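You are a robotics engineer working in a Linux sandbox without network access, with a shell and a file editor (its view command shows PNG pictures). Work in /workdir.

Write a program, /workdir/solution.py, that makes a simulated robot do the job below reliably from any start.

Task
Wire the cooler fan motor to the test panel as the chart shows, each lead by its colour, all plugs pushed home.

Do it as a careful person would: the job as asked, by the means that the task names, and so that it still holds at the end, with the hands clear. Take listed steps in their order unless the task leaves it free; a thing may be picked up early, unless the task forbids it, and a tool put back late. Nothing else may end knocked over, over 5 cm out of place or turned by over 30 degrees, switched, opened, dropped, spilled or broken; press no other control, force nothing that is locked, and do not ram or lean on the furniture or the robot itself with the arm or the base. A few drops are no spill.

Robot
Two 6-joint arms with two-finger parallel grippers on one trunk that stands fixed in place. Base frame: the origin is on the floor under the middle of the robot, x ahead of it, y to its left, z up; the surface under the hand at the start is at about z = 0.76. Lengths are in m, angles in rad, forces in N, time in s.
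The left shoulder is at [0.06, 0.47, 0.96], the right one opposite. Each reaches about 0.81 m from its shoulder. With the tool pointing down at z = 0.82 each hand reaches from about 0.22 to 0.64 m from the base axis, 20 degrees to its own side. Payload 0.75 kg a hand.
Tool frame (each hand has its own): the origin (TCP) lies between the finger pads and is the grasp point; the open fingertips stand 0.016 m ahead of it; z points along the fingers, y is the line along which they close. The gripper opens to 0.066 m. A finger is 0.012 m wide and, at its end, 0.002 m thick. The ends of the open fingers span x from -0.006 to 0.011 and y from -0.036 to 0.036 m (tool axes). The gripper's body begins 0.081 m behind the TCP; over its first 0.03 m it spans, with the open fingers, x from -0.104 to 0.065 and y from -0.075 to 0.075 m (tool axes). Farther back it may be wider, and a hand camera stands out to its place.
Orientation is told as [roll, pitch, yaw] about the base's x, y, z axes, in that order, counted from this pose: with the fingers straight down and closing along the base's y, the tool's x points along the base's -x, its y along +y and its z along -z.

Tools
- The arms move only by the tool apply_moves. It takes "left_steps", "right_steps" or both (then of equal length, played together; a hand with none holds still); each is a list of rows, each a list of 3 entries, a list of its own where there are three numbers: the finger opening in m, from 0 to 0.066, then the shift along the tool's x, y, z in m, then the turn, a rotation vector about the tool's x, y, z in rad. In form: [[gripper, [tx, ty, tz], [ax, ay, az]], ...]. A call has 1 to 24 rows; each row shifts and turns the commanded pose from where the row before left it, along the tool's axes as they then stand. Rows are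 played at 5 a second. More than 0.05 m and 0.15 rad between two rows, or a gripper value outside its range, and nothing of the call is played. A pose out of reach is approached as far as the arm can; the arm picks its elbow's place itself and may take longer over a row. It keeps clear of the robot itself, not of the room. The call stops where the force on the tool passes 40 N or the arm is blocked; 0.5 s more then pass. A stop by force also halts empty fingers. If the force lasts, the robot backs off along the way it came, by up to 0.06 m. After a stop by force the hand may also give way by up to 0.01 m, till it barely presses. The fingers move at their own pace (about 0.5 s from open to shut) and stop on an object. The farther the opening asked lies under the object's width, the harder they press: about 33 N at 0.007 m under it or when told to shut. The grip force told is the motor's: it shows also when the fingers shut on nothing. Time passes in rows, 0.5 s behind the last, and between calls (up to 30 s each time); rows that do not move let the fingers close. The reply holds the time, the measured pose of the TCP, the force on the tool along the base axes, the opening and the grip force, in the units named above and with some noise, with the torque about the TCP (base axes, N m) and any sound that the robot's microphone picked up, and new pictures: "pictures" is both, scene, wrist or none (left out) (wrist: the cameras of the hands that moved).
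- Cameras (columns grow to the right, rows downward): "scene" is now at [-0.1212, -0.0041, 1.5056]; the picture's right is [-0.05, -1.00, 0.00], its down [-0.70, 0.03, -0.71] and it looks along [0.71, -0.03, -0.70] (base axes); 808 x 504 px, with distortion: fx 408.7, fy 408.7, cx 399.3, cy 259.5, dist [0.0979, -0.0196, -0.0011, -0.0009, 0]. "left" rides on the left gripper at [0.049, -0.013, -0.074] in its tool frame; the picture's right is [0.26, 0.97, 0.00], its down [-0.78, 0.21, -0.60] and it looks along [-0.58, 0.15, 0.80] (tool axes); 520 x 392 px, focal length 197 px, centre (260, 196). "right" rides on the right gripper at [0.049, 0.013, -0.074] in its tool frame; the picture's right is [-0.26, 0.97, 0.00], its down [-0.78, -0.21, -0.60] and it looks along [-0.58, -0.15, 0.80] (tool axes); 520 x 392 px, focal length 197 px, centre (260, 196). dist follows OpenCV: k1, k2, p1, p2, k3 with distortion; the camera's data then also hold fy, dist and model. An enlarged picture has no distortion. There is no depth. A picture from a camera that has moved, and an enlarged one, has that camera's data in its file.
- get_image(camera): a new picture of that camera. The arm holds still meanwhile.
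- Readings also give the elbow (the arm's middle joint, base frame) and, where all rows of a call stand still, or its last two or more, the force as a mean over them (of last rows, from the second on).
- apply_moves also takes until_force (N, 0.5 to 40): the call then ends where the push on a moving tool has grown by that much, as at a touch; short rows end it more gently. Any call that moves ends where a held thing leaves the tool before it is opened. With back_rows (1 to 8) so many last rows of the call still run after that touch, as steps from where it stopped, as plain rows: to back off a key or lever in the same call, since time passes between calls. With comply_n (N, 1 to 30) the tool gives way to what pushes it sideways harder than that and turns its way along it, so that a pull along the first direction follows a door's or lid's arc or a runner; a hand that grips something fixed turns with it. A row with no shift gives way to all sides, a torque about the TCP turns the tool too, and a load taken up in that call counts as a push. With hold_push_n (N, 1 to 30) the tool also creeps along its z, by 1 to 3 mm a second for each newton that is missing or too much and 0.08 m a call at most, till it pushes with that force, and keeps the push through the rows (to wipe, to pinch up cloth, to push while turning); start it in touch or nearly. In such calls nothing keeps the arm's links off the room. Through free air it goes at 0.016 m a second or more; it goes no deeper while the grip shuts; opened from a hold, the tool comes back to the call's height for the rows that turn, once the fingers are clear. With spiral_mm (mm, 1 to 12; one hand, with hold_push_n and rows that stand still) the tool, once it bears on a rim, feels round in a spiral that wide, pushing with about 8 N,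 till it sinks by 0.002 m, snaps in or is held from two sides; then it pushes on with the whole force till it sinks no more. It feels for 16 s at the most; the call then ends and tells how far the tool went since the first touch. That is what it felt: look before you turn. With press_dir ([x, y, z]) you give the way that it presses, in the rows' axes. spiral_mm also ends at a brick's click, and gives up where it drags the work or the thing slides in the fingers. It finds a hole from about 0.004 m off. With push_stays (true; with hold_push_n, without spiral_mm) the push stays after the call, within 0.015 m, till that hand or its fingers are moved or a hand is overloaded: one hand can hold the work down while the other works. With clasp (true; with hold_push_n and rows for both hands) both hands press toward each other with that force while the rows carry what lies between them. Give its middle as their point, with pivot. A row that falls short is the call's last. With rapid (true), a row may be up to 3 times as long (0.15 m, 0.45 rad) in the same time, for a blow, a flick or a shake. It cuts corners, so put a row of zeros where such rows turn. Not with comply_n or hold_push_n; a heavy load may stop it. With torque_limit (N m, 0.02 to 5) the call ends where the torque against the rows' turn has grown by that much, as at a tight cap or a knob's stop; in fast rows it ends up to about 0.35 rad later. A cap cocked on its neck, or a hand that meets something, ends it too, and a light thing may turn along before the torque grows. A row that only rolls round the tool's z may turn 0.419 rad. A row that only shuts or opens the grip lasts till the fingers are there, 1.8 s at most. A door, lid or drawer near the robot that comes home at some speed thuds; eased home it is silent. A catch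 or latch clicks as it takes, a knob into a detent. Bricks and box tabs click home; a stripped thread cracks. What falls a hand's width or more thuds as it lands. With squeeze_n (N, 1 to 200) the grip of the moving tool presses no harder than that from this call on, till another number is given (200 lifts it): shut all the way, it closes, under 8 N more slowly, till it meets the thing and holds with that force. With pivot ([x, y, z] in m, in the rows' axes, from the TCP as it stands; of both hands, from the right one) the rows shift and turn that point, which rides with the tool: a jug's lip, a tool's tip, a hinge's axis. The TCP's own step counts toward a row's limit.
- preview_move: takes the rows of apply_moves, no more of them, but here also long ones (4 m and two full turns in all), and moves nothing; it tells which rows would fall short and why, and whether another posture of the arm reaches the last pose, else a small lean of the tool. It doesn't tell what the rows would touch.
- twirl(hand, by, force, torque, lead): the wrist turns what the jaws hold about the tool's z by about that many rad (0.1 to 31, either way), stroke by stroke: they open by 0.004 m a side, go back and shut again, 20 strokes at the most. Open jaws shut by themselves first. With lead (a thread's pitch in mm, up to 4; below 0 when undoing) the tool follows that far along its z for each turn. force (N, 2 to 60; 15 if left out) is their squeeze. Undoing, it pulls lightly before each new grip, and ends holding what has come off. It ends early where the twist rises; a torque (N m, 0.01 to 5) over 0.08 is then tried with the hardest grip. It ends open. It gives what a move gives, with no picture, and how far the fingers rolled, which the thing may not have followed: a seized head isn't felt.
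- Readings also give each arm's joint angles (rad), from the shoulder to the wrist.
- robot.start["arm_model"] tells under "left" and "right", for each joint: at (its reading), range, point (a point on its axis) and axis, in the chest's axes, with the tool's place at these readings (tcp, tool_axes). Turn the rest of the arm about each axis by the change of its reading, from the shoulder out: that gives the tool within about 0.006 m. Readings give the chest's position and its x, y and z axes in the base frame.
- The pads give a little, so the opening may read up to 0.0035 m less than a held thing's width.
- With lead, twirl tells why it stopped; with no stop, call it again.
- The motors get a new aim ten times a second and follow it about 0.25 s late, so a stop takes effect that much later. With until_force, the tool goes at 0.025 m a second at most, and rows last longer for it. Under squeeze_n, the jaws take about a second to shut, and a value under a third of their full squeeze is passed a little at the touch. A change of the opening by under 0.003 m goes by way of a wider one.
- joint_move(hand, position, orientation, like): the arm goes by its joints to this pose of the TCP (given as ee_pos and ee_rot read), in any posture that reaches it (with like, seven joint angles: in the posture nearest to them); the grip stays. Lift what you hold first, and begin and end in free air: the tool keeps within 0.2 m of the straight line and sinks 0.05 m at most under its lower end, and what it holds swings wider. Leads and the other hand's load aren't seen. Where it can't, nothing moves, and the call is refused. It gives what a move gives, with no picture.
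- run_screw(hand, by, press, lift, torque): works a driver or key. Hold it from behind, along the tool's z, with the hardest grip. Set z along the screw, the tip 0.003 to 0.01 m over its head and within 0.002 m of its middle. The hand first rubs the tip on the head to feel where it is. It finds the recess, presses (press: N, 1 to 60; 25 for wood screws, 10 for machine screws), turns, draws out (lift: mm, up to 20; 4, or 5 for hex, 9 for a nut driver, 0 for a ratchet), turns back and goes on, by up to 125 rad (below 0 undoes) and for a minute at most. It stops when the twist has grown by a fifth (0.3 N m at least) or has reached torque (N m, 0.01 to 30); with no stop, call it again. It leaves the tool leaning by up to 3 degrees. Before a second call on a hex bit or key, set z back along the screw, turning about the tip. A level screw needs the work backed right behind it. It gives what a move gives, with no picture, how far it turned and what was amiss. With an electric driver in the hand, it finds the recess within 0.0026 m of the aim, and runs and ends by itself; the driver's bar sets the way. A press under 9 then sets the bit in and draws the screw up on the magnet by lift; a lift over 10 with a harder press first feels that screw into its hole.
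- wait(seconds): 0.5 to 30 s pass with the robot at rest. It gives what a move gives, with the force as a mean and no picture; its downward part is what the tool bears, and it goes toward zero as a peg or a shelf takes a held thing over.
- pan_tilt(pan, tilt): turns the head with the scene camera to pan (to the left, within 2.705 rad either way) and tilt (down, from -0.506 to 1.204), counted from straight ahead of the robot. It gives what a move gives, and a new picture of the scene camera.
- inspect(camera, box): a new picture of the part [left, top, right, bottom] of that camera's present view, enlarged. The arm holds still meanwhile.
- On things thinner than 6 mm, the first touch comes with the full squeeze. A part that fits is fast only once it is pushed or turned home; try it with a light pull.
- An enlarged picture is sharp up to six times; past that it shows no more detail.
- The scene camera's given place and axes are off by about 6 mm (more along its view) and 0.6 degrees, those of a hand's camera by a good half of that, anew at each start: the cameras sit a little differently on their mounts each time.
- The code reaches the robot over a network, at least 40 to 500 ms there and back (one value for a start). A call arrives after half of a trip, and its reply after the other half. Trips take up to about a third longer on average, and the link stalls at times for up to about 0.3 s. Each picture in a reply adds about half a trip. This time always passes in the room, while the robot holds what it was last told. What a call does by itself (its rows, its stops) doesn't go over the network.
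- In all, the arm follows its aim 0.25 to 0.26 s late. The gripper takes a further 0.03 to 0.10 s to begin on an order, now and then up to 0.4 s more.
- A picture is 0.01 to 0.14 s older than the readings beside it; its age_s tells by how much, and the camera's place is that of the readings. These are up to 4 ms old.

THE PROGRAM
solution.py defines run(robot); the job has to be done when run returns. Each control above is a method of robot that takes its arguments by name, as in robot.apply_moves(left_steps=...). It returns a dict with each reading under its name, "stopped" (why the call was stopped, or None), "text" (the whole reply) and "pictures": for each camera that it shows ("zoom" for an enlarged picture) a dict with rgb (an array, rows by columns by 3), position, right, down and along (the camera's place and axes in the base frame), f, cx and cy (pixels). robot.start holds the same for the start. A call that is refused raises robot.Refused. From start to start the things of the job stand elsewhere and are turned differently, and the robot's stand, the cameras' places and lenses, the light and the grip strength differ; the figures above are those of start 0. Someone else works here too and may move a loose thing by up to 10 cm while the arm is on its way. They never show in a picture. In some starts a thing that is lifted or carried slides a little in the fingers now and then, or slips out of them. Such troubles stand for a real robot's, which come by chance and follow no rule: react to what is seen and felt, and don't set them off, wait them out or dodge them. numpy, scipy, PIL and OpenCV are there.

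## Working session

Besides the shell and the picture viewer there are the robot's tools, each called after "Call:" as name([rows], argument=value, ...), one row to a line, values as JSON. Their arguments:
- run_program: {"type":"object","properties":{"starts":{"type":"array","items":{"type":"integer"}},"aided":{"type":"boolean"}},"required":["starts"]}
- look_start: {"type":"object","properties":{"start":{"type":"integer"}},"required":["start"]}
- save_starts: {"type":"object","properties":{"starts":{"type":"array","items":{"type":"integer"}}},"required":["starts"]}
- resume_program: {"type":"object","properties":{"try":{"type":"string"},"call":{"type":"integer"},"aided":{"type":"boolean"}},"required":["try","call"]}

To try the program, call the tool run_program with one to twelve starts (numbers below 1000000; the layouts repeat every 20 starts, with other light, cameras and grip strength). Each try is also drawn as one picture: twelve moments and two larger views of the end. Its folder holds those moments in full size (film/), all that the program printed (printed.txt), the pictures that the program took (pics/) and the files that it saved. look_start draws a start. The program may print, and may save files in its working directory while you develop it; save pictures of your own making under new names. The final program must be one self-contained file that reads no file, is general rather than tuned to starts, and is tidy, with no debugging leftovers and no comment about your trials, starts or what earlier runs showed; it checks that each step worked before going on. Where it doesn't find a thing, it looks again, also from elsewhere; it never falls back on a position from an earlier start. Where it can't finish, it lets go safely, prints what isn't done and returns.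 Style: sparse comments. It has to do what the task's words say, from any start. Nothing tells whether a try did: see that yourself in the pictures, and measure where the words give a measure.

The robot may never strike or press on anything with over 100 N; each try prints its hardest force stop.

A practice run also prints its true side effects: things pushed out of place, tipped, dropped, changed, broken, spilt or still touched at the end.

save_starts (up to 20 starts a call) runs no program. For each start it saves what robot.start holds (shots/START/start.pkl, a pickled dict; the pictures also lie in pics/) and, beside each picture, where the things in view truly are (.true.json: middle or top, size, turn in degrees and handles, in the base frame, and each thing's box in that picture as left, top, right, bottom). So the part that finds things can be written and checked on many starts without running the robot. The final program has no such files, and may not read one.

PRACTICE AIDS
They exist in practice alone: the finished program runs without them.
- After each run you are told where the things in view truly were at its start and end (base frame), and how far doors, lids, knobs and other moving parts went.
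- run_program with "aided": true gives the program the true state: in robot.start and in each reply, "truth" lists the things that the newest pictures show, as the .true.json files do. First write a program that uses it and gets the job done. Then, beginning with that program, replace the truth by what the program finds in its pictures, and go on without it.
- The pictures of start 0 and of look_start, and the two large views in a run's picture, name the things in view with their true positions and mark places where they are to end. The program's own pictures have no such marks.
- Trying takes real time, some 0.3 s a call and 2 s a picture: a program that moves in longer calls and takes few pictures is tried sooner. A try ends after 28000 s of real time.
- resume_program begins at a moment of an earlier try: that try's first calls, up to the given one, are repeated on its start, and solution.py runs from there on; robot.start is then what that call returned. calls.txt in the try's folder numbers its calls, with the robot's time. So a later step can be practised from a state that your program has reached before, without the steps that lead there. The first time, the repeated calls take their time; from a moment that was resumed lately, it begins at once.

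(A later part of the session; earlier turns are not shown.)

```bash
cd /workdir && cat src/b_vision.py
```

```text
# The ways in which a plug of a colour may show.
LOOKS = {'yellow': ('bleached', 'yellow'), 'blue': ('blue',), 'black': ('black', 'grey', 'dark'), 'red': ('red',)}


def sample(image, pixels):
    flat = np.asarray(pixels, np.float32).reshape(-1, pixels.shape[-2], 2)
    values = cv2.remap(image, flat[..., 0], flat[..., 1], cv2.INTER_LINEAR, borderMode=cv2.BORDER_REPLICATE)
    return values.reshape(pixels.shape[:-1] + image.shape[2:])


def likeness(image, colour):
    """How much each pixel looks like a lead of this colour, from 0 to 1."""
    r, g, b = np.moveaxis(image, -1, 0)
    top = image.max(-1) + 8
    if colour == 'red':
        return ramp((r - 2 * g + b) / (r + g + b + 20), 0.17, 0.33) * ramp((r - b) / top, 0.15, 0.3)
    if colour == 'yellow':
        green = g / (r + 1)
        strength = (np.minimum(r, g) - b) / (g + 8) + 0.18 * ramp(green, 0.75, 0.92)
        return ramp(strength, 0.4, 0.58) * ramp(green, 0.45, 0.58)
    if colour == 'bleached':
        yellow = likeness(image, 'yellow')
        return np.maximum(yellow, ramp(g, 230, 250) * cv2.dilate(yellow, np.ones((41, 41), np.uint8)))
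    if colour == 'blue':
        return ramp((b - r) / top, 0.15, 0.4)
    if colour == 'dark':
        return ramp(top, 140, 65)
    tint = (r - b) / (r + b + 25)
    if colour == 'grey':
        return ramp(np.abs(tint), 0.24, 0.12) * ramp(top, 235, 105)
    r0, _, b0 = np.moveaxis(cv2.medianBlur(image.astype(np.uint8), 91).astype(np.float32), -1, 0)
    usual, shade = (r0 - b0) / (r0 + b0 + 25), r / (r0 + 1)
    dark = ramp(shade, 0.7, 0.45) * ramp(tint - usual / 2, 0.12, 0.04)
    shiny = ramp(shade, 1.3, 0.9) * ramp(tint - usual / 2, 0.03, -0.04) * ramp(usual, 0.1, 0.2)
    return np.maximum(dark, shiny) * ramp(tint, -0.25, -0.15)


def dark_discs(view):
    """Dark ellipses on a light ground, as rows of column, row and long diameter."""
    grey = cv2.GaussianBlur(view.image.mean(2), (0, 0), 0.6)
    ground = cv2.morphologyEx(grey, cv2.MORPH_CLOSE, np.ones((41, 41), np.uint8))
    found = []
    for level in (0.7, 0.55, 0.82, 0.9):
        dark = ((grey < level * ground) & (ground > 90)).astype(np.uint8)
        for outline in cv2.findContours(dark, cv2.RETR_CCOMP, cv2.CHAIN_APPROX_NONE)[0]:
            area = -cv2.contourArea(outline, True)
            if not 10 <= len(outline) <= 300 or area < 8:
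                continue
            centre, sizes, _ = cv2.fitEllipse(outline)
            solid = cv2.contourArea(cv2.convexHull(outline)) < 1.12 * area + 2
            if solid and min(sizes) > 1 and abs(4 * area / (np.pi * sizes[0] * sizes[1]) - 1) < 0.08:
                if all(np.hypot(centre[0] - u, centre[1] - v) > 3 for u, v, _ in found):
                    found.append((*centre, max(sizes) + 1))
    return np.array(found).reshape(-1, 3)


def find_row(view, blobs, name, free):
    """Searches the whole picture for a unit's row of free sockets; gives its pose and their pixels."""
    names, pitch = ROWS[name]
    points = view.at_height(blobs[:, :2], SOCKET_Z)
    keep = [i for i, p in enumerate(points)
            if norm(p[:2]) < 1 and abs(np.log(blobs[i, 2] / (2 * DISC * view.scale(p)))) < 0.2]
    blobs, points = blobs[keep], points[keep]
    along = np.array([pitch * ((len(names) - 1) / 2 - names.index(socket)) for socket in free])
    best, best_score = (None, {}), 0
    for a, b, (i, j) in product(points, points, combinations(range(len(free)), 2)):
        step = (a - b) / (along[i] - along[j])
        if abs(norm(step) - 1) < 0.045 and step[1] > 0.6:
            middle = a - along[i] * step
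            gaps = norm(middle + along[:, None, None] * step - points)
            score = np.sum(ramp(gaps.min(1), 0.003, 0)) - 5 * abs(norm(step) - 1)
            if score > best_score:
                found = {socket: blobs[gap.argmin(), :2] for socket, gap in zip(free, gaps) if gap.min() < 0.003}
                best, best_score = (np.array([*middle[:2], bearing(step) - np.pi / 2]), found), score
    return best


def edges(view, mask, pixels, normals, reach, width):
    """Along each outward normal: the offset in pixels at which the mask falls off, and how clearly."""
    n, w = int(np.ceil(reach)), max(2, int(round(width)))
    offsets = np.arange(-n - w, n + w) + 0.5
    line = pixels[:, None] + offsets[:, None] * normals[:, None]
    sums = np.pad(np.cumsum(sample(mask, line), 1), ((0, 0), (1, 0)))
    steps = (2 * sums[:, w:-w] - sums[:, :-2 * w] - sums[:, 2 * w:]) / w
    best = np.argmax(steps - 0.2 * np.abs(np.arange(-n, n + 1)) / n, 1)
    strength = steps[np.arange(len(best)), best] * view.shows(pixels, 3)
    span = 3 if w > 2 else 2
    near = best[:, None] - n + np.arange(-span, span + 0.1, 0.5)
    colours = sample(view.image, pixels[:, None] + near[..., None] * normals[:, None])
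    change = colours[:, :1] - colours[:, -1:]
    inside = np.clip(np.sum((colours - colours[:, -1:]) * change, -1) / (np.sum(change ** 2, -1) + 1), 0, 1)
    return best - n - span - 0.25 + 0.5 * inside.sum(1), strength


def fit_disc(view, centre, left, reach):
    """Fits the rim of a partly hidden socket near centre; gives its middle and the share of rim seen."""
    scale = view.scale(centre)
    grey = cv2.GaussianBlur(view.image.min(2), (0, 0), 0.7)
    plane = np.array([left, UP])
    angles = np.linspace(0, 2 * np.pi, 40, endpoint=False)
    ring = np.stack([np.cos(angles), np.sin(angles)], -1) @ plane
    grid = np.arange(-reach, reach + 1e-6, 0.0005)
    places = centre + np.array(list(product(grid, grid))) @ plane
    light = np.percentile(sample(grey, view.project(places[::7, None] + 1.4 * DISC * ring)), 95)
    dark = ramp(grey, 0.85 * light, 0.45 * light).astype(np.float32)
    inner, deep, outer = (sample(dark, view.project(places[:, None] + k * DISC * ring)) for k in (0.87, 0.7, 1.14))
    centre = places[np.mean(np.maximum(np.minimum(inner, deep) - outer, 0), 1).argmax()]
    for search in (0.0012, 0.0008, 0.0006):
        pixels = view.project(centre + DISC * ring)
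        tangents = np.roll(pixels, -1, 0) - np.roll(pixels, 1, 0)
        normals = unit(tangents[:, ::-1] * [1, -1])
        normals *= np.sign(np.sum(normals * (pixels - view.project(centre)), -1))[:, None]
        offsets, strength = edges(view, dark, pixels, normals, max(2, search * scale), 0.0006 * scale)
        weights = (strength > 0.4) / (1 + (offsets / max(1, search * scale / 2)) ** 2)
        jac = normals @ (view.project(centre + 1e-5 * plane) - view.project(centre)).T / 1e-5
        centre = centre + np.linalg.solve(jac.T * weights @ jac + 1e6 * np.eye(2), jac.T * weights @ offsets) @ plane
    return centre, np.mean((strength > 0.4) & (np.abs(offsets) < max(1, 0.0004 * scale)))


def outline(view, centre, axis):
    """Points on a plug's silhouette, and for each a second point that gives the contour's direction."""
    eye = view.place - centre
    ahead = eye @ axis
    toward = unit(eye - ahead * axis)
    across = np.cross(axis, toward)
    graze = np.arccos(min(0.9, RADIUS / (eye @ toward)))
    stations = []
    for sign in (1, -1):
        stations += [(s, RADIUS, sign * graze, 1e-4, 0, 0) for s in np.linspace(-0.013, 0.0135, 14)]
        stations += [(-HALF - k * (BOOT - HALF), 0.004 - 0.0014 * k, sign * graze, 1e-4, 1.65e-5, 0)
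                     for k in np.linspace(0.3, 0.9, 5)]
        hidden_end = sign * ahead < HALF
        arc = np.linspace(-0.9, 0.9, 15) * graze if hidden_end else np.pi + np.linspace(-0.9, 0.9, 15) * (np.pi - graze)
        stations += [(sign * HALF, RADIUS - 0.0003, angle, 0, 0, 0.02) for angle in arc]
    stations = np.array(stations)

    def place(s, r, angle):
        radial = np.outer(np.cos(angle), toward) + np.outer(np.sin(angle), across)
        return centre + s[:, None] * axis + r[:, None] * radial

    points, beside = place(*stations[:, :3].T), place(*(stations[:, :3] + stations[:, 3:]).T)
    circle = np.linspace(0, 2 * np.pi, 16)
    pixels, clear = view.project(points), np.ones(len(points), bool)
    for rings, own in (([(-HALF, RADIUS), (HALF, RADIUS)], stations[:, 1] > 0.005),
                       ([(-HALF, 0.0042), (-BOOT, 0.003), (-0.034, 0.003)], stations[:, 1] < 0.005),
                       ([(HALF, 0.002), (TIP, 0.002)], np.full(len(points), ahead < HALF))):
        hull = cv2.convexHull(view.project(np.vstack([place(s + 0 * circle, r + 0 * circle, circle)
                                                      for s, r in rings])).astype(np.float32))
        clear &= own | np.array([cv2.pointPolygonTest(hull, (float(u), float(v)), True) < -1 for u, v in pixels])
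    inward = centre + np.clip(stations[:, :1], -BOOT, HALF) * np.where(stations[:, 5:] > 0, 0.5, 1) * axis
    return points[clear], beside[clear], inward[clear]


def fit_plug(view, colour, start, frame, spread, tail=0.0):
    """Fits a plug's silhouette. spread holds how far it may lie from start: along the three rows of
    frame (the first is its axis), and in turn toward the other two. tail is the rear end's share of the score."""
    centre, axis = start.centre, start.axis
    scale = view.scale(centre)
    prior = np.diag(1 / np.square(spread))
    state = np.zeros(5)
    for search in (0.005, 0.004, 0.003, 0.002, 0.0012, 0.0008, 0.0008):
        points, beside, inward = outline(view, centre, axis)
        seen = ~view.behind_fingers(points, flare=0 if colour in ('grey', 'dark') else 0.1)
        points, beside, inward = points[seen], beside[seen], inward[seen]
        if len(points) < 8:
            return Plug(centre, axis, 0.0)
        pixels = view.project(points)
        normals = unit((view.project(beside) - pixels)[:, ::-1] * [1, -1])
        normals *= np.sign(np.sum(normals * (pixels - view.project(inward)), -1))[:, None]
        offsets, strength = edges(view, view.mask(colour), pixels, normals, max(2, search * scale), 0.0008 * scale)
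        lever = ((points - centre) @ axis)[:, None]
        moves = [np.broadcast_to(row, points.shape) for row in frame] + [lever * row for row in frame[1:]]
        jac = np.stack([np.sum((view.project(points + 1e-5 * m) - pixels) * normals, -1) for m in moves], -1) / 1e-5
        noise, step = max(0.6, 0.25 * search * scale), np.zeros(5)
        for k in range(3):
            weights = ramp(strength, 0.2, 0.5) / (noise ** 2 * (1 + 3 * (k == 0)) + (offsets - jac @ step) ** 2)
            step = np.linalg.solve(jac.T * weights @ jac + prior, jac.T * weights @ offsets - prior @ state)
        state += step
        centre, axis = start.centre + state[:3] @ frame, unit(start.axis + state[3:] @ frame[1:])
    good, rear = (strength > 0.3) & (np.abs(offsets - jac @ step) < max(1, 0.0004 * scale)), lever[:, 0] < -0.011
    return Plug(centre, axis, (1 - tail) * good.mean() + tail * good[rear].sum() / max(rear.sum(), 12))


def level_frame(axis):
    left = unit(np.cross(UP, axis))
    return np.array([axis, left, np.cross(axis, left)])


def patch(s, t):
    return np.array(list(product(s, t)), float) * 0.001


# Where a lying plug shows its colour and where it does not, in its own axes.
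STENCIL = [(patch(np.arange(-12, 13, 4), (-4, -2, 0, 2, 4)), 1.0), (patch((-28, -25, -22, -19), (0,)), 0.3),
           (patch(np.arange(-12, 13, 4), (-10.5, 10.5)), -0.7), (patch((22, 25), (-4, 0, 4)), -0.6),
           (patch((-27, -24), (-7, 7)), -0.3)]


def lying_plugs(view, colour, low, high):
    """Plugs of this colour that lie on the table between the corners low and high, the clearest first."""
    z = TABLE + RADIUS
    xs, ys = (np.arange(a - 0.03, b + 0.03, 0.001) for a, b in zip(low[:2], high[:2]))
    grid = np.stack(np.meshgrid(xs, ys, z), -1)[:, :, 0]
    pixels = view.project(grid)
    top = sample(view.mask(colour), pixels) * view.shows(pixels).astype(np.float32)
    thick, wide = cv2.blur(top, (9, 9)), cv2.blur(top, (41, 41))
    likely = (thick > 0.55) & (wide < 0.6) & np.all((grid[..., :2] > low[:2]) & (grid[..., :2] < high[:2]), -1)
    likely = likely[::2, ::2]
    likely[likely] = ~view.behind_fingers(grid[::2, ::2][likely], 0.003)
    cells = np.argwhere(likely)[:20000, ::-1] * 2.0
    if not len(cells):
        return []
    yaws = np.radians(np.arange(0, 360, 10))
    offsets = np.vstack([points for points, _ in STENCIL]) * 1000
    weights = np.concatenate([np.full(len(points), weight / len(points)) for points, weight in STENCIL])
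    scores = np.array([sample(top, cells[:, None] + offsets @ spin(yaw * UP)[:2, :2].T) @ weights for yaw in yaws])
    plugs = []
    for _ in range(8):
        k, i = np.unravel_index(scores.argmax(), scores.shape)
        if scores[k, i] < 0.62:
            break
        guess = Plug(grid[int(cells[i, 1]), int(cells[i, 0])], heading(yaws[k]), scores[k, i])
        gaps = (cells - cells[i]) @ level_frame(guess.axis)[:2, :2].T
        scores[:, (np.abs(gaps[:, 0]) < 24) & (np.abs(gaps[:, 1]) < 8)] = 0
        plug = fit_plug(view, colour, guess, level_frame(guess.axis), [0.004, 0.004, 1e-5, 0.15, 0.01])
        if plug.score > 0.4:
            plugs.append(plug._replace(score=(plug.score + guess.score / 1.3) / 2))
    return sorted(plugs, key=lambda plug: -plug.score)


def propped(view, colour, plug):
    """Fits a lying plug again, allowing for a stiff wire that holds its tail off the table."""
    fits, ray = [], plug.centre - view.place
    for dip in (0, 0.14, 0.28, 0.42, -0.14):
        axis = np.cos(dip) * unit(plug.axis * [1, 1, 0]) - np.sin(dip) * UP
        height = TABLE + max(RADIUS * np.cos(dip) + HALF * abs(np.sin(dip)), 0.002 + TIP * np.sin(dip))
        start = Plug(view.place + ray * (height - view.place[2]) / ray[2], axis, 0)
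        spread = [0.004, 0.004, 0.001, 0.15, 0.06 if dip else 0.02]
        fits.append(fit_plug(view, colour, start, level_frame(axis), spread))
    best = max(fits, key=lambda fit: fit.score - 0.25 * abs(fit.axis[2]))
    return best if best.score > plug.score + 0.06 else plug


def refind(view, colour, plug, reach):
    """The lying plug that is within reach of where it was seen before, if there is one."""
    frame, found = level_frame(unit(plug.axis * [1, 1, 0])), []
    for look in LOOKS[colour]:
        fits = lying_plugs(view, look, plug.centre - reach, plug.centre + reach)
        if not fits:
            fit = fit_plug(view, look, plug, frame, [0.004, 0.004, 0.003, 0.1, 0.05])
            fits = [fit._replace(score=fit.score - 0.1)]
        found += [(norm(fit.centre - plug.centre) - 0.04 * fit.score, look, fit) for fit in fits
                  if fit.score > 0.55 and fit.axis @ frame[0] > 0.85]
        if any(fit.score > 0.8 for _, _, fit in found):
            break
    return propped(view, *min(found, key=lambda entry: entry[0])[1:]) if found else None


def held_plug(view, colour, guess):
    """Finds the plug between the fingers; guess and result are in tool axes."""
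    p, rot = view.tool
    looks = ('grey', 'dark') if colour == 'black' else (colour,)
    frame = np.array([guess.axis, [0, 1, 0], np.cross(guess.axis, [0, 1, 0])]) @ rot.T
    start = Plug(p + rot @ guess.centre, frame[0], 0)
    give = 0.04 if colour == 'black' else 0.07
    same = [fit_plug(view, look, start, frame, [0.003, 0.001, 0.002, 0.02, give], 0.5) for look in looks]
    fits = [(fit.score + 0.08, fit) for fit in same]
    for slide, pitch, look in product((0, -0.005, 0.005, -0.011, 0.011), (0, -0.2, 0.2, -0.45, 0.45), looks):
        if max(fit.score for _, fit in fits) > 0.85:
            break
        axis = rot @ spin([0, pitch, 0]) @ guess.axis
        frame = np.array([axis, rot[:, 1], np.cross(axis, rot[:, 1])])
        start = Plug(p + rot @ guess.centre + slide * axis, axis, 0)
        fit = fit_plug(view, look, start, frame, [0.006, 0.001, 0.002, 0.02, 0.15], 0.5)
        fits.append((fit.score - 0.1 * abs(pitch) - 3 * abs(slide), fit))
    best = max(fits, key=lambda pair: pair[0])[1]
    return Plug((best.centre - p) @ rot, best.axis @ rot, best.score)


def fingertip(views, side):
    """The corner of an open finger in tool axes, its pixel, and how clearly the views show it."""
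    corner = np.array([0.0084, side * 0.0334, 0.016])
    p, rot = views[0].tool
    points = corner + np.array([[0, 0, 0], [-5, 0, 0], [1, 2.3 * side, -5]]) / 1000
    pixel, *ends = views[0].project(p + points @ rot.T)
    ways = unit(ends - pixel)
    grid = pixel + np.array(list(product(np.arange(-32, 32.1, 0.5), repeat=2)))
    total = 0
    for view, (way, other) in product(views, (ways, ways[::-1])):
        bright, out = np.log(view.image.max(2) + 20), 1.2 * unit(way * (way @ other) - other)
        line = grid[:, None] + np.arange(2.0, 14)[:, None] * way
        total = total + np.clip(sample(bright, line + out) - sample(bright, line - out), -0.3, 1).mean(1)
    return corner, grid[total.argmax()], total.max() / (2 * len(views))


class TableMap:
    """What the head camera shows of the table, as maps with cells of 2 mm."""
    CELL, LOW, HIGH = 0.002, np.array([0.12, -0.7]), np.array([0.8, 0.7])

    def __init__(self, views, hidden):
        self.view = views[0]
        xs, ys = (np.arange(a, b, self.CELL) for a, b in zip(self.LOW, self.HIGH))
        self.grid = np.stack(np.meshgrid(xs, ys, TABLE + 0.002, indexing='ij'), -1)[:, :, 0]
        self.leads = {colour: np.zeros(self.grid.shape[:2], bool) for colour in CHART}
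        self.bare = np.zeros(self.grid.shape[:2], bool)
        for view in views:
            pixels = view.project(self.grid)
            shown = view.shows(pixels)
            top = sample(cv2.GaussianBlur(view.image, (0, 0), 1), pixels) + 5
            tint = np.log(top[..., :2] / top[..., 1:])
            wood = shown & (tint[..., 0] > 0.2) & (tint[..., 1] > 0)
            if wood.any():
                usual, light = np.median(tint[wood], 0), np.median(top[wood][:, 0])
                self.bare |= shown & (norm(tint - usual) < 0.3) & (top[..., 0] > 0.45 * light)
            for colour in CHART:
                self.leads[colour] |= shown & (sample(view.mask(colour), pixels) > 0.5)
        share = self.bare[xs < 0.5][:, np.abs(ys) < 0.3].mean(1)
        self.edge = xs[np.argmax(share >= 0.8 * share.max())]
        disc = cv2.getStructuringElement(cv2.MORPH_ELLIPSE, (11, 11))
        solid = cv2.morphologyEx((~self.bare).astype(np.uint8), cv2.MORPH_OPEN, disc) > 0
        shade = cv2.resize(hidden(self.grid[2::5, 2::5], 0.012).astype(np.uint8), self.bare.shape[::-1]) > 0
        self.things = solid & ~shade & (self.grid[..., 0] > 0.24)
        self.leads = {colour: mask & ~solid & ~shade for colour, mask in self.leads.items()}

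    def at(self, layer, points):
        cells = np.clip(np.round((points[..., :2] - self.LOW) / self.CELL).astype(int), 0, np.array(layer.shape) - 1)
        return layer[cells[..., 0], cells[..., 1]]

    def around(self, points):
        """The share of bare table on a ring round each point."""
        return self.at(self.bare, points[..., None, :] + 0.03 * heading(np.linspace(0, 6, 22))).mean(-1)

    def room(self, taken):
        return cv2.distanceTransform((~taken).astype(np.uint8), cv2.DIST_L2, 3) * self.CELL

    def may_be_filled(self, points):
        """Whether something standing on the table could reach up to these points."""
        eye = self.view.place
        behind = eye + (points - eye) * (TABLE - eye[2]) / (points[..., 2:] - eye[2])
        return self.at(self.things, points) & self.at(self.things, behind) & self.at(self.things, (points + behind) / 2)
```

```bash
cd /workdir && cat src/c_motion.py; cat dev/offline.py; cat /tmp/o1.py; cat dev/build.sh
```

```text
def hand_spheres(opening):
    """The hand as rows of x, y, z, radius in tool axes; the first two are the fingertips."""
    half = opening / 2
    rows = [(0.002, s * (half + y), z, r) for y, z, r in
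            ((0.001, 0.009, 0.007), (0.005, -0.014, 0.011), (0.018, -0.05, 0.021)) for s in (1, -1)]
    rows += [(x, y, -0.097, 0.017) for x in (-0.02, 0.012) for y in (-0.06, -0.02, 0.02, 0.06)]
    rows += [(-0.093, y, z, 0.013) for y in (-0.011, 0.011) for z in (-0.092, -0.114)]
    rows += [(-0.06, 0, -0.108, 0.025), (0.054, 0, -0.082, 0.012), (0, 0, -0.125, 0.036), (0, 0, -0.165, 0.033),
             (0, 0, -0.2, 0.038)]
    return np.array(rows)


def box_distance(points, low, high):
    gaps = np.maximum(np.subtract(low, points), np.subtract(points, high))
    return norm(np.maximum(gaps, 0)) + np.minimum(gaps.max(-1), 0)


def post_distance(points, centre, radius, top):
    gaps = np.stack([norm(points[..., :2] - centre) - radius, points[..., 2] - top], -1)
    return norm(np.maximum(gaps, 0)) + np.minimum(gaps.max(-1), 0)


def penalty(value, enough, weight=1.0):
    return weight * (np.maximum(enough - value, 0) / enough) ** 2


class Rig:
    """Moves the arms clear of the things on the table, and takes pictures."""
    FRICTION = np.array([0.003, 0.012, 0.007, 0.003, 0.005, 0.004])
    STIFFNESS = np.array([65.0, 280, 280, 80, 150, 10])

    def __init__(self, robot):
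        self.robot, self.state = robot, robot.start
        self.arms = {hand: Arm(robot.start, hand) for hand in HANDS}
        self.world = World(self.arms)
        self.lag = {hand: np.zeros(6) for hand in HANDS}
        self.opening = {hand: 0.066 for hand in HANDS}
        self.held = {hand: None for hand in HANDS}
        self.seated, self.heard = set(), []
        self.located, self.scene, self.views, self.table = False, None, [], None

    def joints(self, hand):
        arm, q = self.arms[hand], np.array(self.state[hand + '_joint angles'])[Arm.JOINTS]
        p, rot = arm.pose(q)
        read = Rotation.from_euler('xyz', self.state[hand + '_ee_rot']).as_matrix() @ DOWNWARD
        miss = np.r_[self.state[hand + '_ee_pos'] - p, unspin(read @ rot.T)]
        jac, weights = arm.jacobian(q), np.array([25.0] * 3 + [1.0] * 3)
        return q + np.linalg.solve(jac.T * weights @ jac + 0.1 * np.eye(6), jac.T * weights @ miss)

    def tool(self, hand):
        return self.world.tool(hand, self.joints(hand))

    def width(self, hand):
        return self.state[hand + '_gripper_width']

    def solve(self, hand, p, rot):
        """The readings at which the tool truly stands at this pose."""
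        q = self.arms[hand].inverse(p, rot)
        return q - self.world.error(hand, q)

    def body(self, hand, q, opening, held=None):
        p, rot, points, _ = self.arms[hand].forward(q)
        spheres = hand_spheres(opening)
        spheres[19, 1] = EYE[hand][1]
        if held:
            spheres = np.vstack([[[*(held.centre + s * held.axis), RADIUS] for s in (TIP - RADIUS, -HALF)], spheres])
        forearm = points[..., 4:5, :] + np.array([[0.2], [0.4], [0.6]]) * (points[..., 2:3, :] - points[..., 4:5, :])
        centres = np.concatenate([p[..., None, :] + spheres[:, :3] @ flip(rot), forearm], -2)
        return centres, np.r_[spheres[:, 3], [0.038] * 3]

    def distance(self, points, plugs=()):
        """From these points to the panel with its chart, the motor, and the plugs in the named sockets."""
        if not self.located:
            return points[..., 2] - 1.0
        found = []
        for name in ROWS:
            origin, inward, left = self.world.frame(name)
            local = (points - origin * [1, 1, 0]) @ np.array([inward, left, UP]).T
            if name == 'panel':
                found.append(box_distance(local, [0, -0.135, 0], [0.125, 0.135, 0.834]))
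                local[..., 0] -= 0.17 * (local[..., 2] - 0.834)
                found.append(box_distance(local, [0.04, -0.135, 0], [0.06, 0.135, 1.02]))
                found.append(box_distance(local, [0.04, -0.135, 0], [0.125, 0.135, 0.845]))
                found.append(box_distance(local, [0.04, -0.09, 0], [0.11, 0.09, 0.96]))
            else:
                found.append(box_distance(local, [0, -0.064, 0], [0.027, 0.064, 0.83]))
                found.append(box_distance(local, [0, -0.056, 0], [0.13, 0.056, 0.772]))
                for radius, top in ((0.048, 0.888), (0.016, 0.9), (0.005, 0.926)):
                    found.append(post_distance(local, [0.075, 0], radius, top))
        for name in plugs:
            inward, v = self.world.frame(name)[1], points - self.world.socket(name)
            found.append(norm(v - np.clip(v @ inward, -0.08, 0)[..., None] * inward) - RADIUS)
        return np.min(found, 0)

    def clearance(self, hand, q, opening, held=None, close=False, skip=None):
        """Least distance of the arm from everything, for the readings q; close is for work with the fingertips."""
        centres, radii = self.body(hand, q + self.world.error(hand, q), opening, held)
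        fingers = 6 if held else 4
        gaps = self.distance(centres, self.seated - {skip}) - radii
        gaps[..., :fingers] += 0.014 * close
        return np.minimum(gaps.min(-1), (centres[..., 2] - radii - TABLE)[..., fingers:].min(-1))

    def leeway(self, hand, q, opening):
        """How much nearer the arm may come to the robot's own platform, or go out past the robot's side."""
        centres, radii = self.body(hand, q, opening)
        platform = box_distance(centres, [-1, -1, 0], [0.153, 1, 0.815]) - radii - 0.032
        elbow = self.arms[hand].forward(q)[2][..., 2, 1]
        flank = FLANK - np.abs(centres[..., 1]) - radii
        return np.minimum(np.minimum(platform, flank).min(-1), FLANK - np.abs(elbow) - 0.06)

    def strain(self, hand, q, opening, **options):
        """The cost of working in a posture; infinite where it cannot be taken."""
        slack, leeway = self.arms[hand].slack(q), self.leeway(hand, q, opening)
        clear = self.clearance(hand, q, opening, **options)
        cost = (penalty(clear, 0.022, 5) + penalty(leeway, 0.02, 3) + penalty(slack, 0.3, 1.5)
                + penalty(np.abs(q[..., 4]), 0.4, 3))
        return np.where((slack > 0.05) & (leeway > 0.001) & (clear > 0.006), cost, np.inf)

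    def softness(self, hand, q, direction):
        """How far the tool trails its command for each newton that it pushes in this direction."""
        return np.sum((direction @ self.arms[hand].jacobian(q)[..., :3, :]) ** 2 / self.STIFFNESS, -1)

    def rows(self, hand, path, pace):
        """Eased rows along a joint path, each leading by what the joints' friction holds back.
        At pace 0 they fill one call."""
        arm, start = self.arms[hand], self.joints(hand)
        p, rot = arm.pose(path)
        efforts = np.max([norm(np.diff(p, axis=0)) / 0.046, norm(unspin(flip(rot[:-1]) @ rot[1:])) / 0.14,
                          np.abs(np.diff(path, axis=0)).max(1) / 0.17], 0)
        marks = np.r_[0, np.cumsum(efforts + 1e-9)]
        count = int(1.5 * marks[-1] / pace) + 2 if pace else 24
        while True:
            t = np.arange(1, count + 1) / count
            aims = np.array([np.interp(marks[-1] * t * t * (3 - 2 * t), marks, column) for column in path.T]).T
            commands, lag = [start + self.lag[hand]], self.lag[hand]
            for aim, step in zip(aims, np.diff(np.vstack([start, aims]), axis=0)):
                lag = lag + (self.FRICTION * np.sign(step) - lag) * np.minimum(1, np.abs(step) / 0.001)
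                commands.append(aim + lag)
            p, rot = arm.pose(np.array(commands))
            shifts, turns = apply(flip(rot[:-1]), np.diff(p, axis=0)), unspin(flip(rot[:-1]) @ rot[1:])
            if norm(shifts).max() < 0.0495 and norm(turns).max() < 0.148:
                return [[self.opening[hand], s.tolist(), a.tolist()] for s, a in zip(shifts, turns)], commands[-1], lag
            count += 1

    def send(self, hand, rows, **options):
        try:
            self.state = self.robot.apply_moves(**{hand + '_steps': rows}, **options)
        except self.robot.Refused as refusal:
            raise Setback(f'a move was refused: {refusal}')
        self.heard += [sound for sound in ('snap', 'pop') if sound in str(self.state.get('heard'))]
        if self.held[hand] and self.width(hand) < 0.005:
            self.held[hand] = None
            raise Setback('the plug slipped out of the fingers')
        return self.state

    def follow(self, hand, path, pace=1.0, **options):
        """Plays a joint path; tells whether a touch that was asked for ended it."""
        start = self.joints(hand)
        path = np.vstack([start, path])
        rows, command, lag = self.rows(hand, path, pace)
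        if len(rows) > 24:
            fine = np.linspace(0, len(path) - 1, 2 * len(path) - 1)
            path = np.array([np.interp(fine, np.arange(len(path)), column) for column in path.T]).T
            half = len(path) // 2
            return any(self.follow(hand, part, pace, **options) for part in (path[1:half + 1], path[half + 1:]))
        reply = self.send(hand, rows, **options)
        end = self.joints(hand)
        if reply['stopped'] and 'until_force' in options:
            self.lag[hand] = lag
            return True
        astray = norm(self.arms[hand].pose(end)[0] - self.arms[hand].pose(path[-1])[0]) > 0.03
        if reply['stopped'] or astray:
            self.lag[hand] = np.zeros(6)
            raise Setback(f'the {hand} arm did not get through')
        tracked = np.clip(command - end, -1.6 * self.FRICTION, 1.6 * self.FRICTION)
        self.lag[hand] = np.where(np.abs(end - start) > 2.5 * self.FRICTION, lag, tracked)
        return False

    def line(self, hand, p, rot=None, pace=0.6, **options):
        """Takes the tool straight to a true pose."""
        q = self.joints(hand)
        p0, rot0 = self.world.tool(hand, q)
        turn = np.zeros(3) if rot is None else unspin(rot @ rot0.T)
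        path, true = [], q + self.world.error(hand, q)
        for t in np.linspace(0.125, 1, 8):
            true = self.arms[hand].nearest(p0 + t * (p - p0), spin(t * turn) @ rot0, true)
            q = true - self.world.error(hand, q)
            q = true - self.world.error(hand, q)
            path.append(q)
        if self.arms[hand].slack(np.array(path)).min() < min(0, self.arms[hand].slack(self.joints(hand)) - 0.02):
            raise Setback(f'the {hand} arm cannot reach there')
        return self.follow(hand, path, pace, **options)

    def glide(self, hand, goal, pace):
        """Takes the TCP straight to where it stands at the readings goal, while the wrist turns evenly."""
        arm, start, t = self.arms[hand], self.joints(hand), np.linspace(0, 1, 13)[1:, None]
        p0, p1 = arm.pose(np.array([start, goal]))[0]
        self.follow(hand, arm.through(p0 + t * (p1 - p0), start + t * (goal - start)), pace)

    def shift_aim(self, hand, change):
        """Moves the joints' aim by a small step, whether or not the joints can follow."""
        aim = self.joints(hand) + self.lag[hand]
        (p0, p1), (rot0, rot1) = self.arms[hand].pose(np.array([aim, aim + change]))
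        row = [self.opening[hand], (rot0.T @ (p1 - p0) / 2).tolist(), (unspin(rot0.T @ rot1) / 2).tolist()]
        reply = self.send(hand, [row, row])
        self.lag[hand] = (aim + change - self.joints(hand)) * (not reply['stopped'])
        return reply

    def travel(self, hand, goal, pace=1.0, opening=None, anchor=None, berth=0.04):
        """Takes the arm to the readings goal along the best of many arcs; anchor is where a held lead ends."""
        arm, start, held = self.arms[hand], self.joints(hand), self.held[hand]
        if opening is not None:
            self.opening[hand] = opening
        width = max(self.opening[hand], self.width(hand))
        p0, p1 = arm.pose(np.array([start, goal]))[0]
        t = np.linspace(0, 1, 25)[:, None]
        blend = np.hstack([(1 - t) ** 3, 3 * t * (1 - t) ** 2, 3 * t * t * (1 - t), t ** 3])

        def shortfall(gaps):
            ends = np.minimum(gaps[:, :1] + 0.3 * t.T, gaps[:, -1:] + 0.3 * (1 - t.T))
            return np.maximum(np.minimum(berth, ends) - gaps, 0).max(1)

        def best(lifts, backs, outs, timings):
            points, shares = [], []
            for lift, back, out, timing in product(lifts, backs, outs, timings):
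                offset = np.array([-back, SIDE[hand] * out, lift])
                controls = np.array([p0, p0 + 0.15 * (p1 - p0) + offset, p1 - 0.15 * (p1 - p0) + offset, p1])
                if lift:
                    controls[1:3, 2] = np.maximum(controls[1:3, 2], max(p0[2], p1[2]))
                points.append(blend @ controls)
                shares.append(t ** timing if timing >= 1 else 1 - (1 - t) ** (1 / timing))
            points, guess = np.array(points), start + t * (goal - start) + 0 * np.array(shares)
            guess[..., 3:] = (start + np.array(shares) * (goal - start))[..., 3:]
            paths = arm.through(points, guess)
            clear, leeway = self.clearance(hand, paths, width, held), self.leeway(hand, paths, width)
            short = shortfall(clear)
            if held:
                short += 0.5 * shortfall(self.distance(points * [1, 1, 0] + (TABLE + 0.02) * UP))
            if anchor is not None:
                far = norm(points - anchor)
                short += 0.3 * (far.max(1) - far[:, [0, -1]].max(1))
            faults = (np.maximum(np.minimum(0.01, leeway[:, [0, -1]].min(1) - 0.001) - leeway.min(1), 0)
                      + norm(arm.pose(paths)[0] - points).max(1) + 0.1 * np.maximum(-arm.slack(paths).min(1), 0))
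            cost = (norm(np.diff(points, axis=1)).sum(1) + 0.1 * norm(np.diff(paths, axis=1)).sum(1) + 20 * short
                    + 600 * short ** 2 + 100 * faults)
            return paths[cost.argmin()], (short + faults)[cost.argmin()]

        path, fault = best((0, 0.04), (0, 0.05), (0,), (1,))
        if fault > 0.004:
            path, fault = best((0, 0.05, 0.12, 0.22), (0, 0.07, 0.16), (0, 0.1, 0.22), (0.4, 1, 2.5))
        self.follow(hand, path[1:], pace)

    def grip(self, hand, opening):
        self.opening[hand] = opening
        if opening > 0:
            self.held[hand] = None
        self.send(hand, [[opening, [0, 0, 0], [0, 0, 0]]])

    def rest(self, hand):
        return self.solve(hand, np.array([0.29, 0.44 * SIDE[hand], 1.1]), DOWNWARD)

    def park(self, hand):
        if norm(self.joints(hand) - self.rest(hand)) > 0.15:
            self.travel(hand, self.rest(hand))

    def glance(self, hand):
        q = self.joints(hand)
        self.world.arrive(hand, q)
        return self.world.settle(View(self.robot.get_image(camera=hand)['pictures'][hand], hand, q, self.width(hand)))

    def zoom(self, hand, point, power):
        """An enlarged picture from a hand's camera, centred near a point."""
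        q, first = self.joints(hand), self.robot.start['pictures'][hand]
        self.world.arrive(hand, q)
        p, rot = self.world.tool(hand, q)
        p0, rot0 = self.arms[hand].pose(self.arms[hand].at)
        place = p0 + rot0 @ ((point - p) @ rot - self.world.x[self.world.part[hand, 'mount']][:3])
        reply = self.robot.inspect(camera=hand, box=zoom_box(View(first).project(place), first, power))
        return self.world.settle(View(reply['pictures']['zoom'], hand, q, self.width(hand)))


def zoom_box(pixel, picture, power):
    size = np.array(picture['rgb'].shape[1::-1])
    half = size / (2 * power)
    middle = np.clip(pixel, half, size - half)
    return [int(round(v)) for v in (*(middle - half), *(middle + half))]
"""Replays the scene looks of a run from its saved pictures."""
import sys, glob, json, pickle, cv2, numpy as np
exec(''.join(open(f).read() for f in sorted(glob.glob('/workdir/src/[a-e]_*.py'))))
np.set_printoptions(precision=3, suppress=True, linewidth=200)
class R: start = pickle.load(open(sorted(glob.glob('/workdir/shots/*/start.pkl'))[0], 'rb'))
def looks(d):
    if glob.glob(d + '/log.pkl'):
        st, L = pickle.load(open(d + '/log.pkl', 'rb'))
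        P = [(i + 1, dict(r['pictures']['zoom'], rgb=cv2.imdecode(r['pictures']['zoom']['rgb'], 1))) for i, (n, k, r) in enumerate(L) if n == 'inspect' and k['camera'] == 'scene']
    else:
        P = []
        for f in sorted(glob.glob(d + '/pics/*_zoom.json'), key=lambda f: int(f.split('/')[-1].split('_')[0])):
            j = json.load(open(f))
            if j['position'][2] > 1.4 and j['position'][0] < 0: P.append((int(f.split('/')[-1].split('_')[0]), dict(j, rgb=cv2.imread(f[:-4] + 'png')[..., ::-1].copy())))
    return [(P[i][0], [p for _, p in P[i:i + 3]]) for i in range(0, len(P) - 2, 3)]
def show(J, pics):
    for n in ROWS:
        if J.located: J.world.loosen(n, [0.02, 0.012, 0.1])
    J.views = [J.world.settle(View(p)) for p in pics]
    if J.located:
        J.seated = {n for n in COLOUR if max(J.socketed(v, n).score for v in J.views) > 0.65}
    J.locate(J.views); J.located = True
    J.table = TableMap([J.world.settle(v) for v in J.views], J.hidden)
exec(open('dev/offline.py').read())
J = Job(R)
for n, pics in looks('runs/027_start183'):
    show(J, pics)
    if n in (422, 469, 478):
        P = J.loose_plugs('red', J.views, 6)
        print(n, sorted(J.seated), [(p.centre[:2], round(p.score, 2), round(J.table.around(p.centre), 2)) for p in P])
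    if n == 469:
        ims = []
        for v, pic in zip(J.views[::2], pics[::2]):
            im = pic['rgb'][..., ::-1].copy()
            for p in P: cv2.circle(im, tuple(int(x) for x in v.project(p.centre)), 22, (0, 255, 0), 1)
            ims.append(cv2.resize(im, (640, 400)))
ims.append(cv2.resize(cv2.imread('runs/027_start183/pics/475_zoom.png'), (530, 400)))
cv2.imwrite('pics/can183.png', np.hstack(ims))
#!/bin/sh
cd /workdir
if [ "$1" = final ]; then cat src/[a-e]_*.py > solution.py; else cat src/[a-e]_*.py dev/tail.py > solution.py; fi
python3 -m py_compile solution.py && wc -l solution.py
```

```bash
cd /workdir && cat src/a_base.py
```

```text
"""Wires the cooler fan motor to the test panel with four banana leads."""
from collections import namedtuple
from itertools import combinations, product

import cv2
import numpy as np
from scipy.spatial.transform import Rotation

# Leads in working order: the two sockets of each, and its length between the plugs.
CHART = {'yellow': ('RUN', 'OUT'), 'blue': ('START', '2.5 uF'), 'black': ('N', 'COM'), 'red': ('IN', 'L')}
LENGTH = {'yellow': 0.47, 'blue': 0.39, 'red': 0.29, 'black': 0.32}
ROWS = {'panel': (('N', '4 uF', '2.5 uF', 'OUT', 'IN', 'L'), 0.042), 'motor': (('RUN', 'START', 'COM'), 0.040)}
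OWNER = {name: unit for unit, (names, _) in ROWS.items() for name in names}
COLOUR = {name: colour for colour, names in CHART.items() for name in names}
PARTNER = {name: other for names in CHART.values() for name, other in (names, names[::-1])}

TABLE, SOCKET_Z, DISC = 0.76, 0.802, 0.0075
FLANK = 0.585  # the arms keep within the robot's own half width, clear of walls
# A plug, measured from the middle of its body.
RADIUS, HALF, TIP, BOOT = 0.00585, 0.0148, 0.0293, 0.024
HANDS = ('left', 'right')
SIDE = {'left': 1, 'right': -1}
EYE = {hand: np.array([0.049, -0.013 * SIDE[hand], -0.074]) for hand in HANDS}
UP = np.array([0.0, 0.0, 1.0])
DOWNWARD = np.diag([-1.0, 1.0, -1.0])

Plug = namedtuple('Plug', 'centre axis score')


class Setback(Exception):
    """A step did not work; the job goes on from a new look."""


# A fit that breaks down counts as a setback too.
SETBACKS = (Setback, ValueError, cv2.error)


def norm(v):
    return np.linalg.norm(v, axis=-1)


def unit(v):
    return v / np.maximum(norm(v), 1e-12)[..., None]


def ramp(v, low, high):
    return np.clip((v - low) / (high - low), 0, 1)


def spin(vector):
    vector = np.asarray(vector, float)
    return Rotation.from_rotvec(vector.reshape(-1, 3)).as_matrix().reshape(vector.shape + (3,))


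def unspin(matrix):
    return Rotation.from_matrix(matrix.reshape(-1, 3, 3)).as_rotvec().reshape(matrix.shape[:-1])


def flip(matrix):
    return np.swapaxes(matrix, -1, -2)


def apply(matrix, v):
    return (matrix @ np.asarray(v)[..., None])[..., 0]


def heading(yaw):
    return np.stack([np.cos(yaw), np.sin(yaw), np.zeros_like(yaw)], -1)


def bearing(v):
    return np.arctan2(v[..., 1], v[..., 0])


def stance(yaw, tilt, roll=0.0):
    """Tool axes with the fingers leaning by tilt toward yaw, then rolled about that heading."""
    return (spin(np.multiply.outer(yaw, UP)) @ spin(np.multiply.outer(roll, [1.0, 0, 0]))
            @ spin(np.multiply.outer(tilt, [0, -1.0, 0])) @ DOWNWARD)


def between(a, b):
    """The least rotation that takes direction a to direction b."""
    across = np.cross(a, b)
    return spin(unit(across) * np.arctan2(norm(across), np.sum(a * b, -1))[..., None])


class Arm:
    """Kinematics of one arm; every method takes batches."""
    JOINTS = [0, 1, 3, 4, 5, 6]

    def __init__(self, start, hand):
        model = start['arm_model'][hand]
        chest = np.array(start['chest position'])
        self.at, self.range, self.point, self.axis = (
            np.array(model[key], float)[self.JOINTS] for key in ('at', 'range', 'point', 'axis'))
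        self.point += chest
        self.axis = unit(self.axis)
        self.tcp = np.array(model['tcp']) + chest
        self.axes = Rotation.from_matrix(np.array(model['tool_axes']).T).as_matrix()
        self.shoulder, elbow, wrist = self.point[[1, 2, 4]]
        upper, fore = elbow - self.shoulder, wrist - elbow
        self.upper, self.fore, self.hand = norm(upper), norm(fore), norm(self.tcp - wrist)
        self.azimuth = bearing(wrist - self.shoulder)
        self.slopes = [np.arctan2(v[2], v @ heading(self.azimuth)) for v in (upper, fore)]

    def forward(self, q):
        """TCP, tool axes, and each joint's point and axis."""
        turns = spin(self.axis * (q - self.at)[..., None])
        rot, shift = np.broadcast_to(np.eye(3), q.shape[:-1] + (3, 3)), 0.0
        points, axes = [], []
        for j in range(6):
            points.append(rot @ self.point[j] + shift)
            axes.append(rot @ self.axis[j])
            rot = rot @ turns[..., j, :, :]
            shift = points[-1] - rot @ self.point[j]
        return rot @ self.tcp + shift, rot @ self.axes, np.stack(points, -2), np.stack(axes, -2)

    def pose(self, q):
        return self.forward(q)[:2]

    def jacobian(self, q):
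        p, _, points, axes = self.forward(q)
        return flip(np.concatenate([np.cross(axes, p[..., None, :] - points), axes], -1))

    def inverse(self, p, rot, branch=1):
        """Joint angles with the wrist bent to the side given by branch (1 or -1)."""
        v = p - self.hand * rot[..., 2] - self.shoulder
        far, rise = norm(v), np.arctan2(v[..., 2], norm(v[..., :2]))
        a, b = self.upper, self.fore
        upper = rise + np.arccos(np.clip((a * a + far ** 2 - b * b) / (2 * a * far), -1, 1)) - self.slopes[0]
        fore = rise - np.arccos(np.clip((b * b + far ** 2 - a * a) / (2 * b * far), -1, 1)) - self.slopes[1]
        q = np.zeros(v.shape[:-1] + (6,))
        q[..., :3] = self.at[:3] + np.stack([self.axis[0, 2] * (bearing(v) - self.azimuth), -upper, upper - fore], -1)
        _, straight, _, axes = self.forward(q)
        basis = np.stack([axes[..., 3, :], axes[..., 4, :], np.cross(axes[..., 3, :], axes[..., 4, :])], -1)
        m = flip(basis) @ rot @ flip(straight) @ basis
        q[..., 3] = np.arctan2(branch * m[..., 1, 0], -branch * m[..., 2, 0])
        q[..., 4] = branch * np.arctan2(np.hypot(m[..., 1, 0], m[..., 2, 0]), m[..., 0, 0])
        q[..., 5] = np.arctan2(branch * m[..., 0, 1], branch * m[..., 0, 2])
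        return q

    def nearest(self, p, rot, like):
        options = np.array([self.inverse(p, rot, branch) for branch in (1, -1)])
        options[..., [3, 5]] += 2 * np.pi * np.round((like - options)[..., [3, 5]] / (2 * np.pi))
        return np.where((norm(options[0] - like) <= norm(options[1] - like))[..., None], options[0], options[1])

    def through(self, points, q):
        """Keeps the wrist angles of q and solves the first three joints for these TCP points."""
        q = q.copy()
        for _ in range(7):
            jac = self.jacobian(q)[..., :3, :3]
            step = apply(flip(jac) @ np.linalg.inv(jac @ flip(jac) + 1e-4 * np.eye(3)), points - self.pose(q)[0])
            q[..., :3] += np.clip(step, -0.4, 0.4)
        return q

    def bend(self, q):
        return q[..., 2] - self.at[2] + self.slopes[0] - self.slopes[1]

    def slack(self, q):
        """How far, in rad, the joints are from their stops and the elbow from straight."""
        stops = np.minimum(q - self.range[:, 0], self.range[:, 1] - q).min(-1)
        return np.minimum(stops, self.bend(q) - 0.3)

    def loads(self, q):
        """Relative gravity torques at the joints."""
        p, _, points, axes = self.forward(q)
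        masses = np.stack([points[..., 2, :], points[..., 4, :], (p + points[..., 4, :]) / 2], -2)
        weights = np.array([[0, 0, 0], [0.8, 0.6, 0.9], [0, 1.2, 1.8], [0, 0, 8], [0, 0, 8], [0, 0, 0]])
        levers = weights @ masses - weights.sum(1)[:, None] * points
        return np.sum(axes * np.cross(levers, -UP), -1)


class View:
    """A picture with its camera; hand and q tell the arm that it rides on."""

    def __init__(self, picture, hand=None, q=None, opening=0.0):
        self.hand, self.q, self.opening, self.tool = hand, q, opening, None
        self.image = picture['rgb'].astype(np.float32)
        self.f, self.middle = picture['f'], np.array([picture['cx'], picture['cy']])
        axes = Rotation.from_matrix(np.array([picture[key] for key in ('right', 'down', 'along')])).as_matrix()
        self.told = self.place, self.axes = np.array(picture['position'], float), axes
        self.masks = {}

    def project(self, points, pose=None):
        place, axes = pose or (self.place, self.axes)
        v = (points - place[..., None, :] if pose else points - place) @ flip(axes)
        return self.middle + self.f * v[..., :2] / np.maximum(v[..., 2:], 1e-3)

    def at_height(self, pixels, z):
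        rays = np.concatenate([(pixels - self.middle) / self.f, np.ones(pixels.shape[:-1] + (1,))], -1) @ self.axes
        return self.place + rays * (z - self.place[2]) / np.minimum(rays[..., 2:], -1e-3)

    def shows(self, pixels, border=0):
        return np.all((pixels >= border) & (pixels <= np.array(self.image.shape[1::-1]) - 1 - border), -1)

    def scale(self, point):
        """Pixels per metre at a point."""
        return self.f / max((point - self.place) @ self.axes[2], 0.01)

    def behind_fingers(self, points, margin=0.0, flare=0.2):
        if self.hand is None:
            return np.zeros(points.shape[:-1], bool)
        p, rot = self.tool
        eye, local = (self.place - p) @ rot, (points - p) @ rot
        share = np.linspace(0.04, 0.105, 27) / norm(local - eye)[..., None]
        x, y, z = np.moveaxis(eye + np.minimum(share, 1)[..., None] * (local - eye)[..., None, :], -1, 0)
        return np.any((np.abs(y) > max(self.opening / 2, RADIUS + 0.0001) - margin) & (z < 0.017 + margin)
                      & (np.abs(x - 0.002) < 0.007 + margin + flare * (0.016 - z)), -1)

    def mask(self, colour):
        if colour not in self.masks:
            self.masks[colour] = likeness(cv2.GaussianBlur(self.image, (0, 0), 0.7), colour)
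        return self.masks[colour]


class World:
    """Kalman filter over the errors of the cameras and arms and the poses of motor and panel."""
    WANDER = np.array([0.002, 0.002, 0.002, 0.004, 0.004, 0.004])

    def __init__(self, arms):
        self.arms = arms
        spreads = {'scene': [0.006] * 3 + [0.011] * 3, 'panel': [0.1, 0.1, 0.3], 'motor': [0.1, 0.1, 0.3]}
        for hand in HANDS:
            spreads[hand, 'offset'] = [0.015] * 3 + [0.035] * 3
            spreads[hand, 'flex'] = [1e-6] + [0.008] * 4 + [1e-6]
            spreads[hand, 'wander'] = self.WANDER
            spreads[hand, 'mount'] = [0.0035] * 3 + [0.005] * 3
        ends = np.cumsum([len(s) for s in spreads.values()])
        self.part = {key: slice(end - len(s), end) for (key, s), end in zip(spreads.items(), ends)}
        self.cov = np.diag(np.concatenate(list(spreads.values())) ** 2)
        self.x = np.zeros(len(self.cov))
        self.last = {hand: arm.at for hand, arm in arms.items()}

    def memory(self, hand, q):
        return np.exp(-norm(q - self.last[hand]) / 0.4)

    def error(self, hand, q, x=None):
        """True joint angles less the readings q."""
        x = self.x if x is None else x
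        offset, flex, wander = (x[..., self.part[hand, key]] for key in ('offset', 'flex', 'wander'))
        return offset + flex * self.arms[hand].loads(q) + wander * self.memory(hand, q)[..., None]

    def tool(self, hand, q, x=None):
        return self.arms[hand].pose(q + self.error(hand, q, x))

    def camera(self, view, x):
        place, axes = view.told
        if view.hand is None:
            shift = x[..., self.part['scene']]
            return place + shift[..., :3], axes @ flip(spin(shift[..., 3:]))
        mount = x[..., self.part[view.hand, 'mount']]
        p0, rot0 = self.arms[view.hand].pose(view.q)
        p, rot = self.tool(view.hand, view.q, x)
        return p + apply(rot, (place - p0) @ rot0 + mount[..., :3]), axes @ rot0 @ flip(rot @ spin(mount[..., 3:]))

    def settle(self, view):
        view.place, view.axes = self.camera(view, self.x)
        if view.hand:
            view.tool = self.tool(view.hand, view.q)
        return view

    def frame(self, name):
        """Middle of the socket row, the direction into its face, and the direction to the left."""
        x, y, yaw = self.x[self.part[OWNER.get(name, name)]]
        return np.array([x, y, SOCKET_Z]), heading(yaw), heading(yaw + np.pi / 2)

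    def socket(self, name, x=None):
        pose = (self.x if x is None else x)[..., self.part[OWNER[name]]]
        names, pitch = ROWS[OWNER[name]]
        along = pitch * ((len(names) - 1) / 2 - names.index(name))
        return pose * [1, 1, 0] + SOCKET_Z * UP + along * heading(pose[..., 2] + np.pi / 2)

    def loosen(self, name, spread):
        part = self.part[name]
        self.cov[part, part] += np.diag(np.square(spread))

    def reset(self, name, pose):
        part = self.part[name]
        self.x[part] = pose
        self.cov[part], self.cov[:, part] = 0, 0
        self.loosen(name, [0.012, 0.012, 0.05])

    def arrive(self, hand, q):
        """What the arm's model misses at one posture fades as the arm moves on."""
        keep, part = self.memory(hand, q), self.part[hand, 'wander']
        self.x[part] *= keep
        self.cov[part] *= keep
        self.cov[:, part] *= keep
        self.loosen((hand, 'wander'), self.WANDER * np.sqrt(1 - keep ** 2))
        self.last[hand] = q

    def pixels(self, view, names):
        def predict(x):
            points = np.stack([self.socket(name, x) for name in names], -2)
            return view.project(points, self.camera(view, x)).reshape(len(x), -1)
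        return predict

    @staticmethod
    def linearise(predict, x):
        values = predict(np.vstack([x, x + 1e-6 * np.eye(len(x))]))
        return values[0], (values[1:] - values[0]).T / 1e-6

    def update(self, predict, seen, noise):
        x = self.x
        for _ in range(4):
            value, jac = self.linearise(predict, x)
            gain = self.cov @ jac.T @ np.linalg.inv(jac @ self.cov @ jac.T + noise ** 2 * np.eye(len(value)))
            x = self.x + gain @ (seen - value + jac @ (x - self.x))
        self.x, self.cov = x, self.cov - gain @ jac @ self.cov
        self.cov = (self.cov + self.cov.T) / 2

    def learn(self, view, found, noise=0.0002):
        """Takes in sockets seen at these pixels, less those that do not fit with the rest."""
        names, before = list(found), (self.x, self.cov)
        while names:
            spread = max(0.3, noise * view.scale(self.socket(names[0])))
            predict, seen = self.pixels(view, names), np.ravel([found[name] for name in names])
            self.update(predict, seen, spread)
            value, jac = self.linearise(predict, self.x)
            misfit = (seen - value) ** 2 / (spread ** 2 - np.sum(jac @ self.cov * jac, 1))
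            if len(names) < 4 or misfit.max() < 20:
                break
            names.pop(misfit.argmax() // 2)
            self.x, self.cov = before
        self.settle(view)

    def learn_mount(self, view, point, pixel):
        """Takes in a point of the hand, given in tool axes, seen at this pixel."""
        def predict(x):
            p, rot = self.tool(view.hand, view.q, x)
            return view.project((p + rot @ point)[:, None], self.camera(view, x))[:, 0]
        self.update(predict, pixel, 0.8)

    def match(self, view, blobs, names):
        """The largest consistent pairing of dark discs with these sockets."""
        if not len(blobs) or not names:
            return {}
        mean, jac = self.linearise(self.pixels(view, names), self.x)
        scales = np.array([view.scale(self.socket(name)) for name in names])
        cov = jac @ self.cov @ jac.T + np.diag(np.repeat(np.maximum(0.6, 0.0005 * scales), 2) ** 2)
        sized = np.abs(np.log(blobs[:, 2] / (2 * DISC * scales[:, None]))) < 0.33
        rows = np.arange(2 * len(names)).reshape(-1, 2)

        def distances(mean, cov):
            gaps = blobs[:, :2] - mean.reshape(-1, 1, 2)
            inverse = np.linalg.inv(cov[rows[:, :, None], rows[:, None, :]])
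            return np.where(sized, np.sum(gaps @ inverse * gaps, -1), np.inf)

        best, best_score = {}, 0
        for i, j in np.argwhere(distances(mean, cov) < 16):
            m, c, pairs, score = mean, cov, {}, 0
            while True:
                score += 1 - distances(m, c)[i, j] / 40
                pairs[i] = j
                gain = c[:, rows[i]] @ np.linalg.inv(c[np.ix_(rows[i], rows[i])])
                m, c = m + gain @ (blobs[j, :2] - m[rows[i]]), c - gain @ c[rows[i]] + 1e-6 * np.eye(len(c))
                rest = distances(m, c)
                rest[list(pairs)] = rest[:, list(pairs.values())] = np.inf
                i, j = np.unravel_index(rest.argmin(), rest.shape)
                if rest[i, j] > 16:
                    break
            if score > best_score:
                best, best_score = pairs, score
        return {names[i]: blobs[j, :2] for i, j in best.items()}
```

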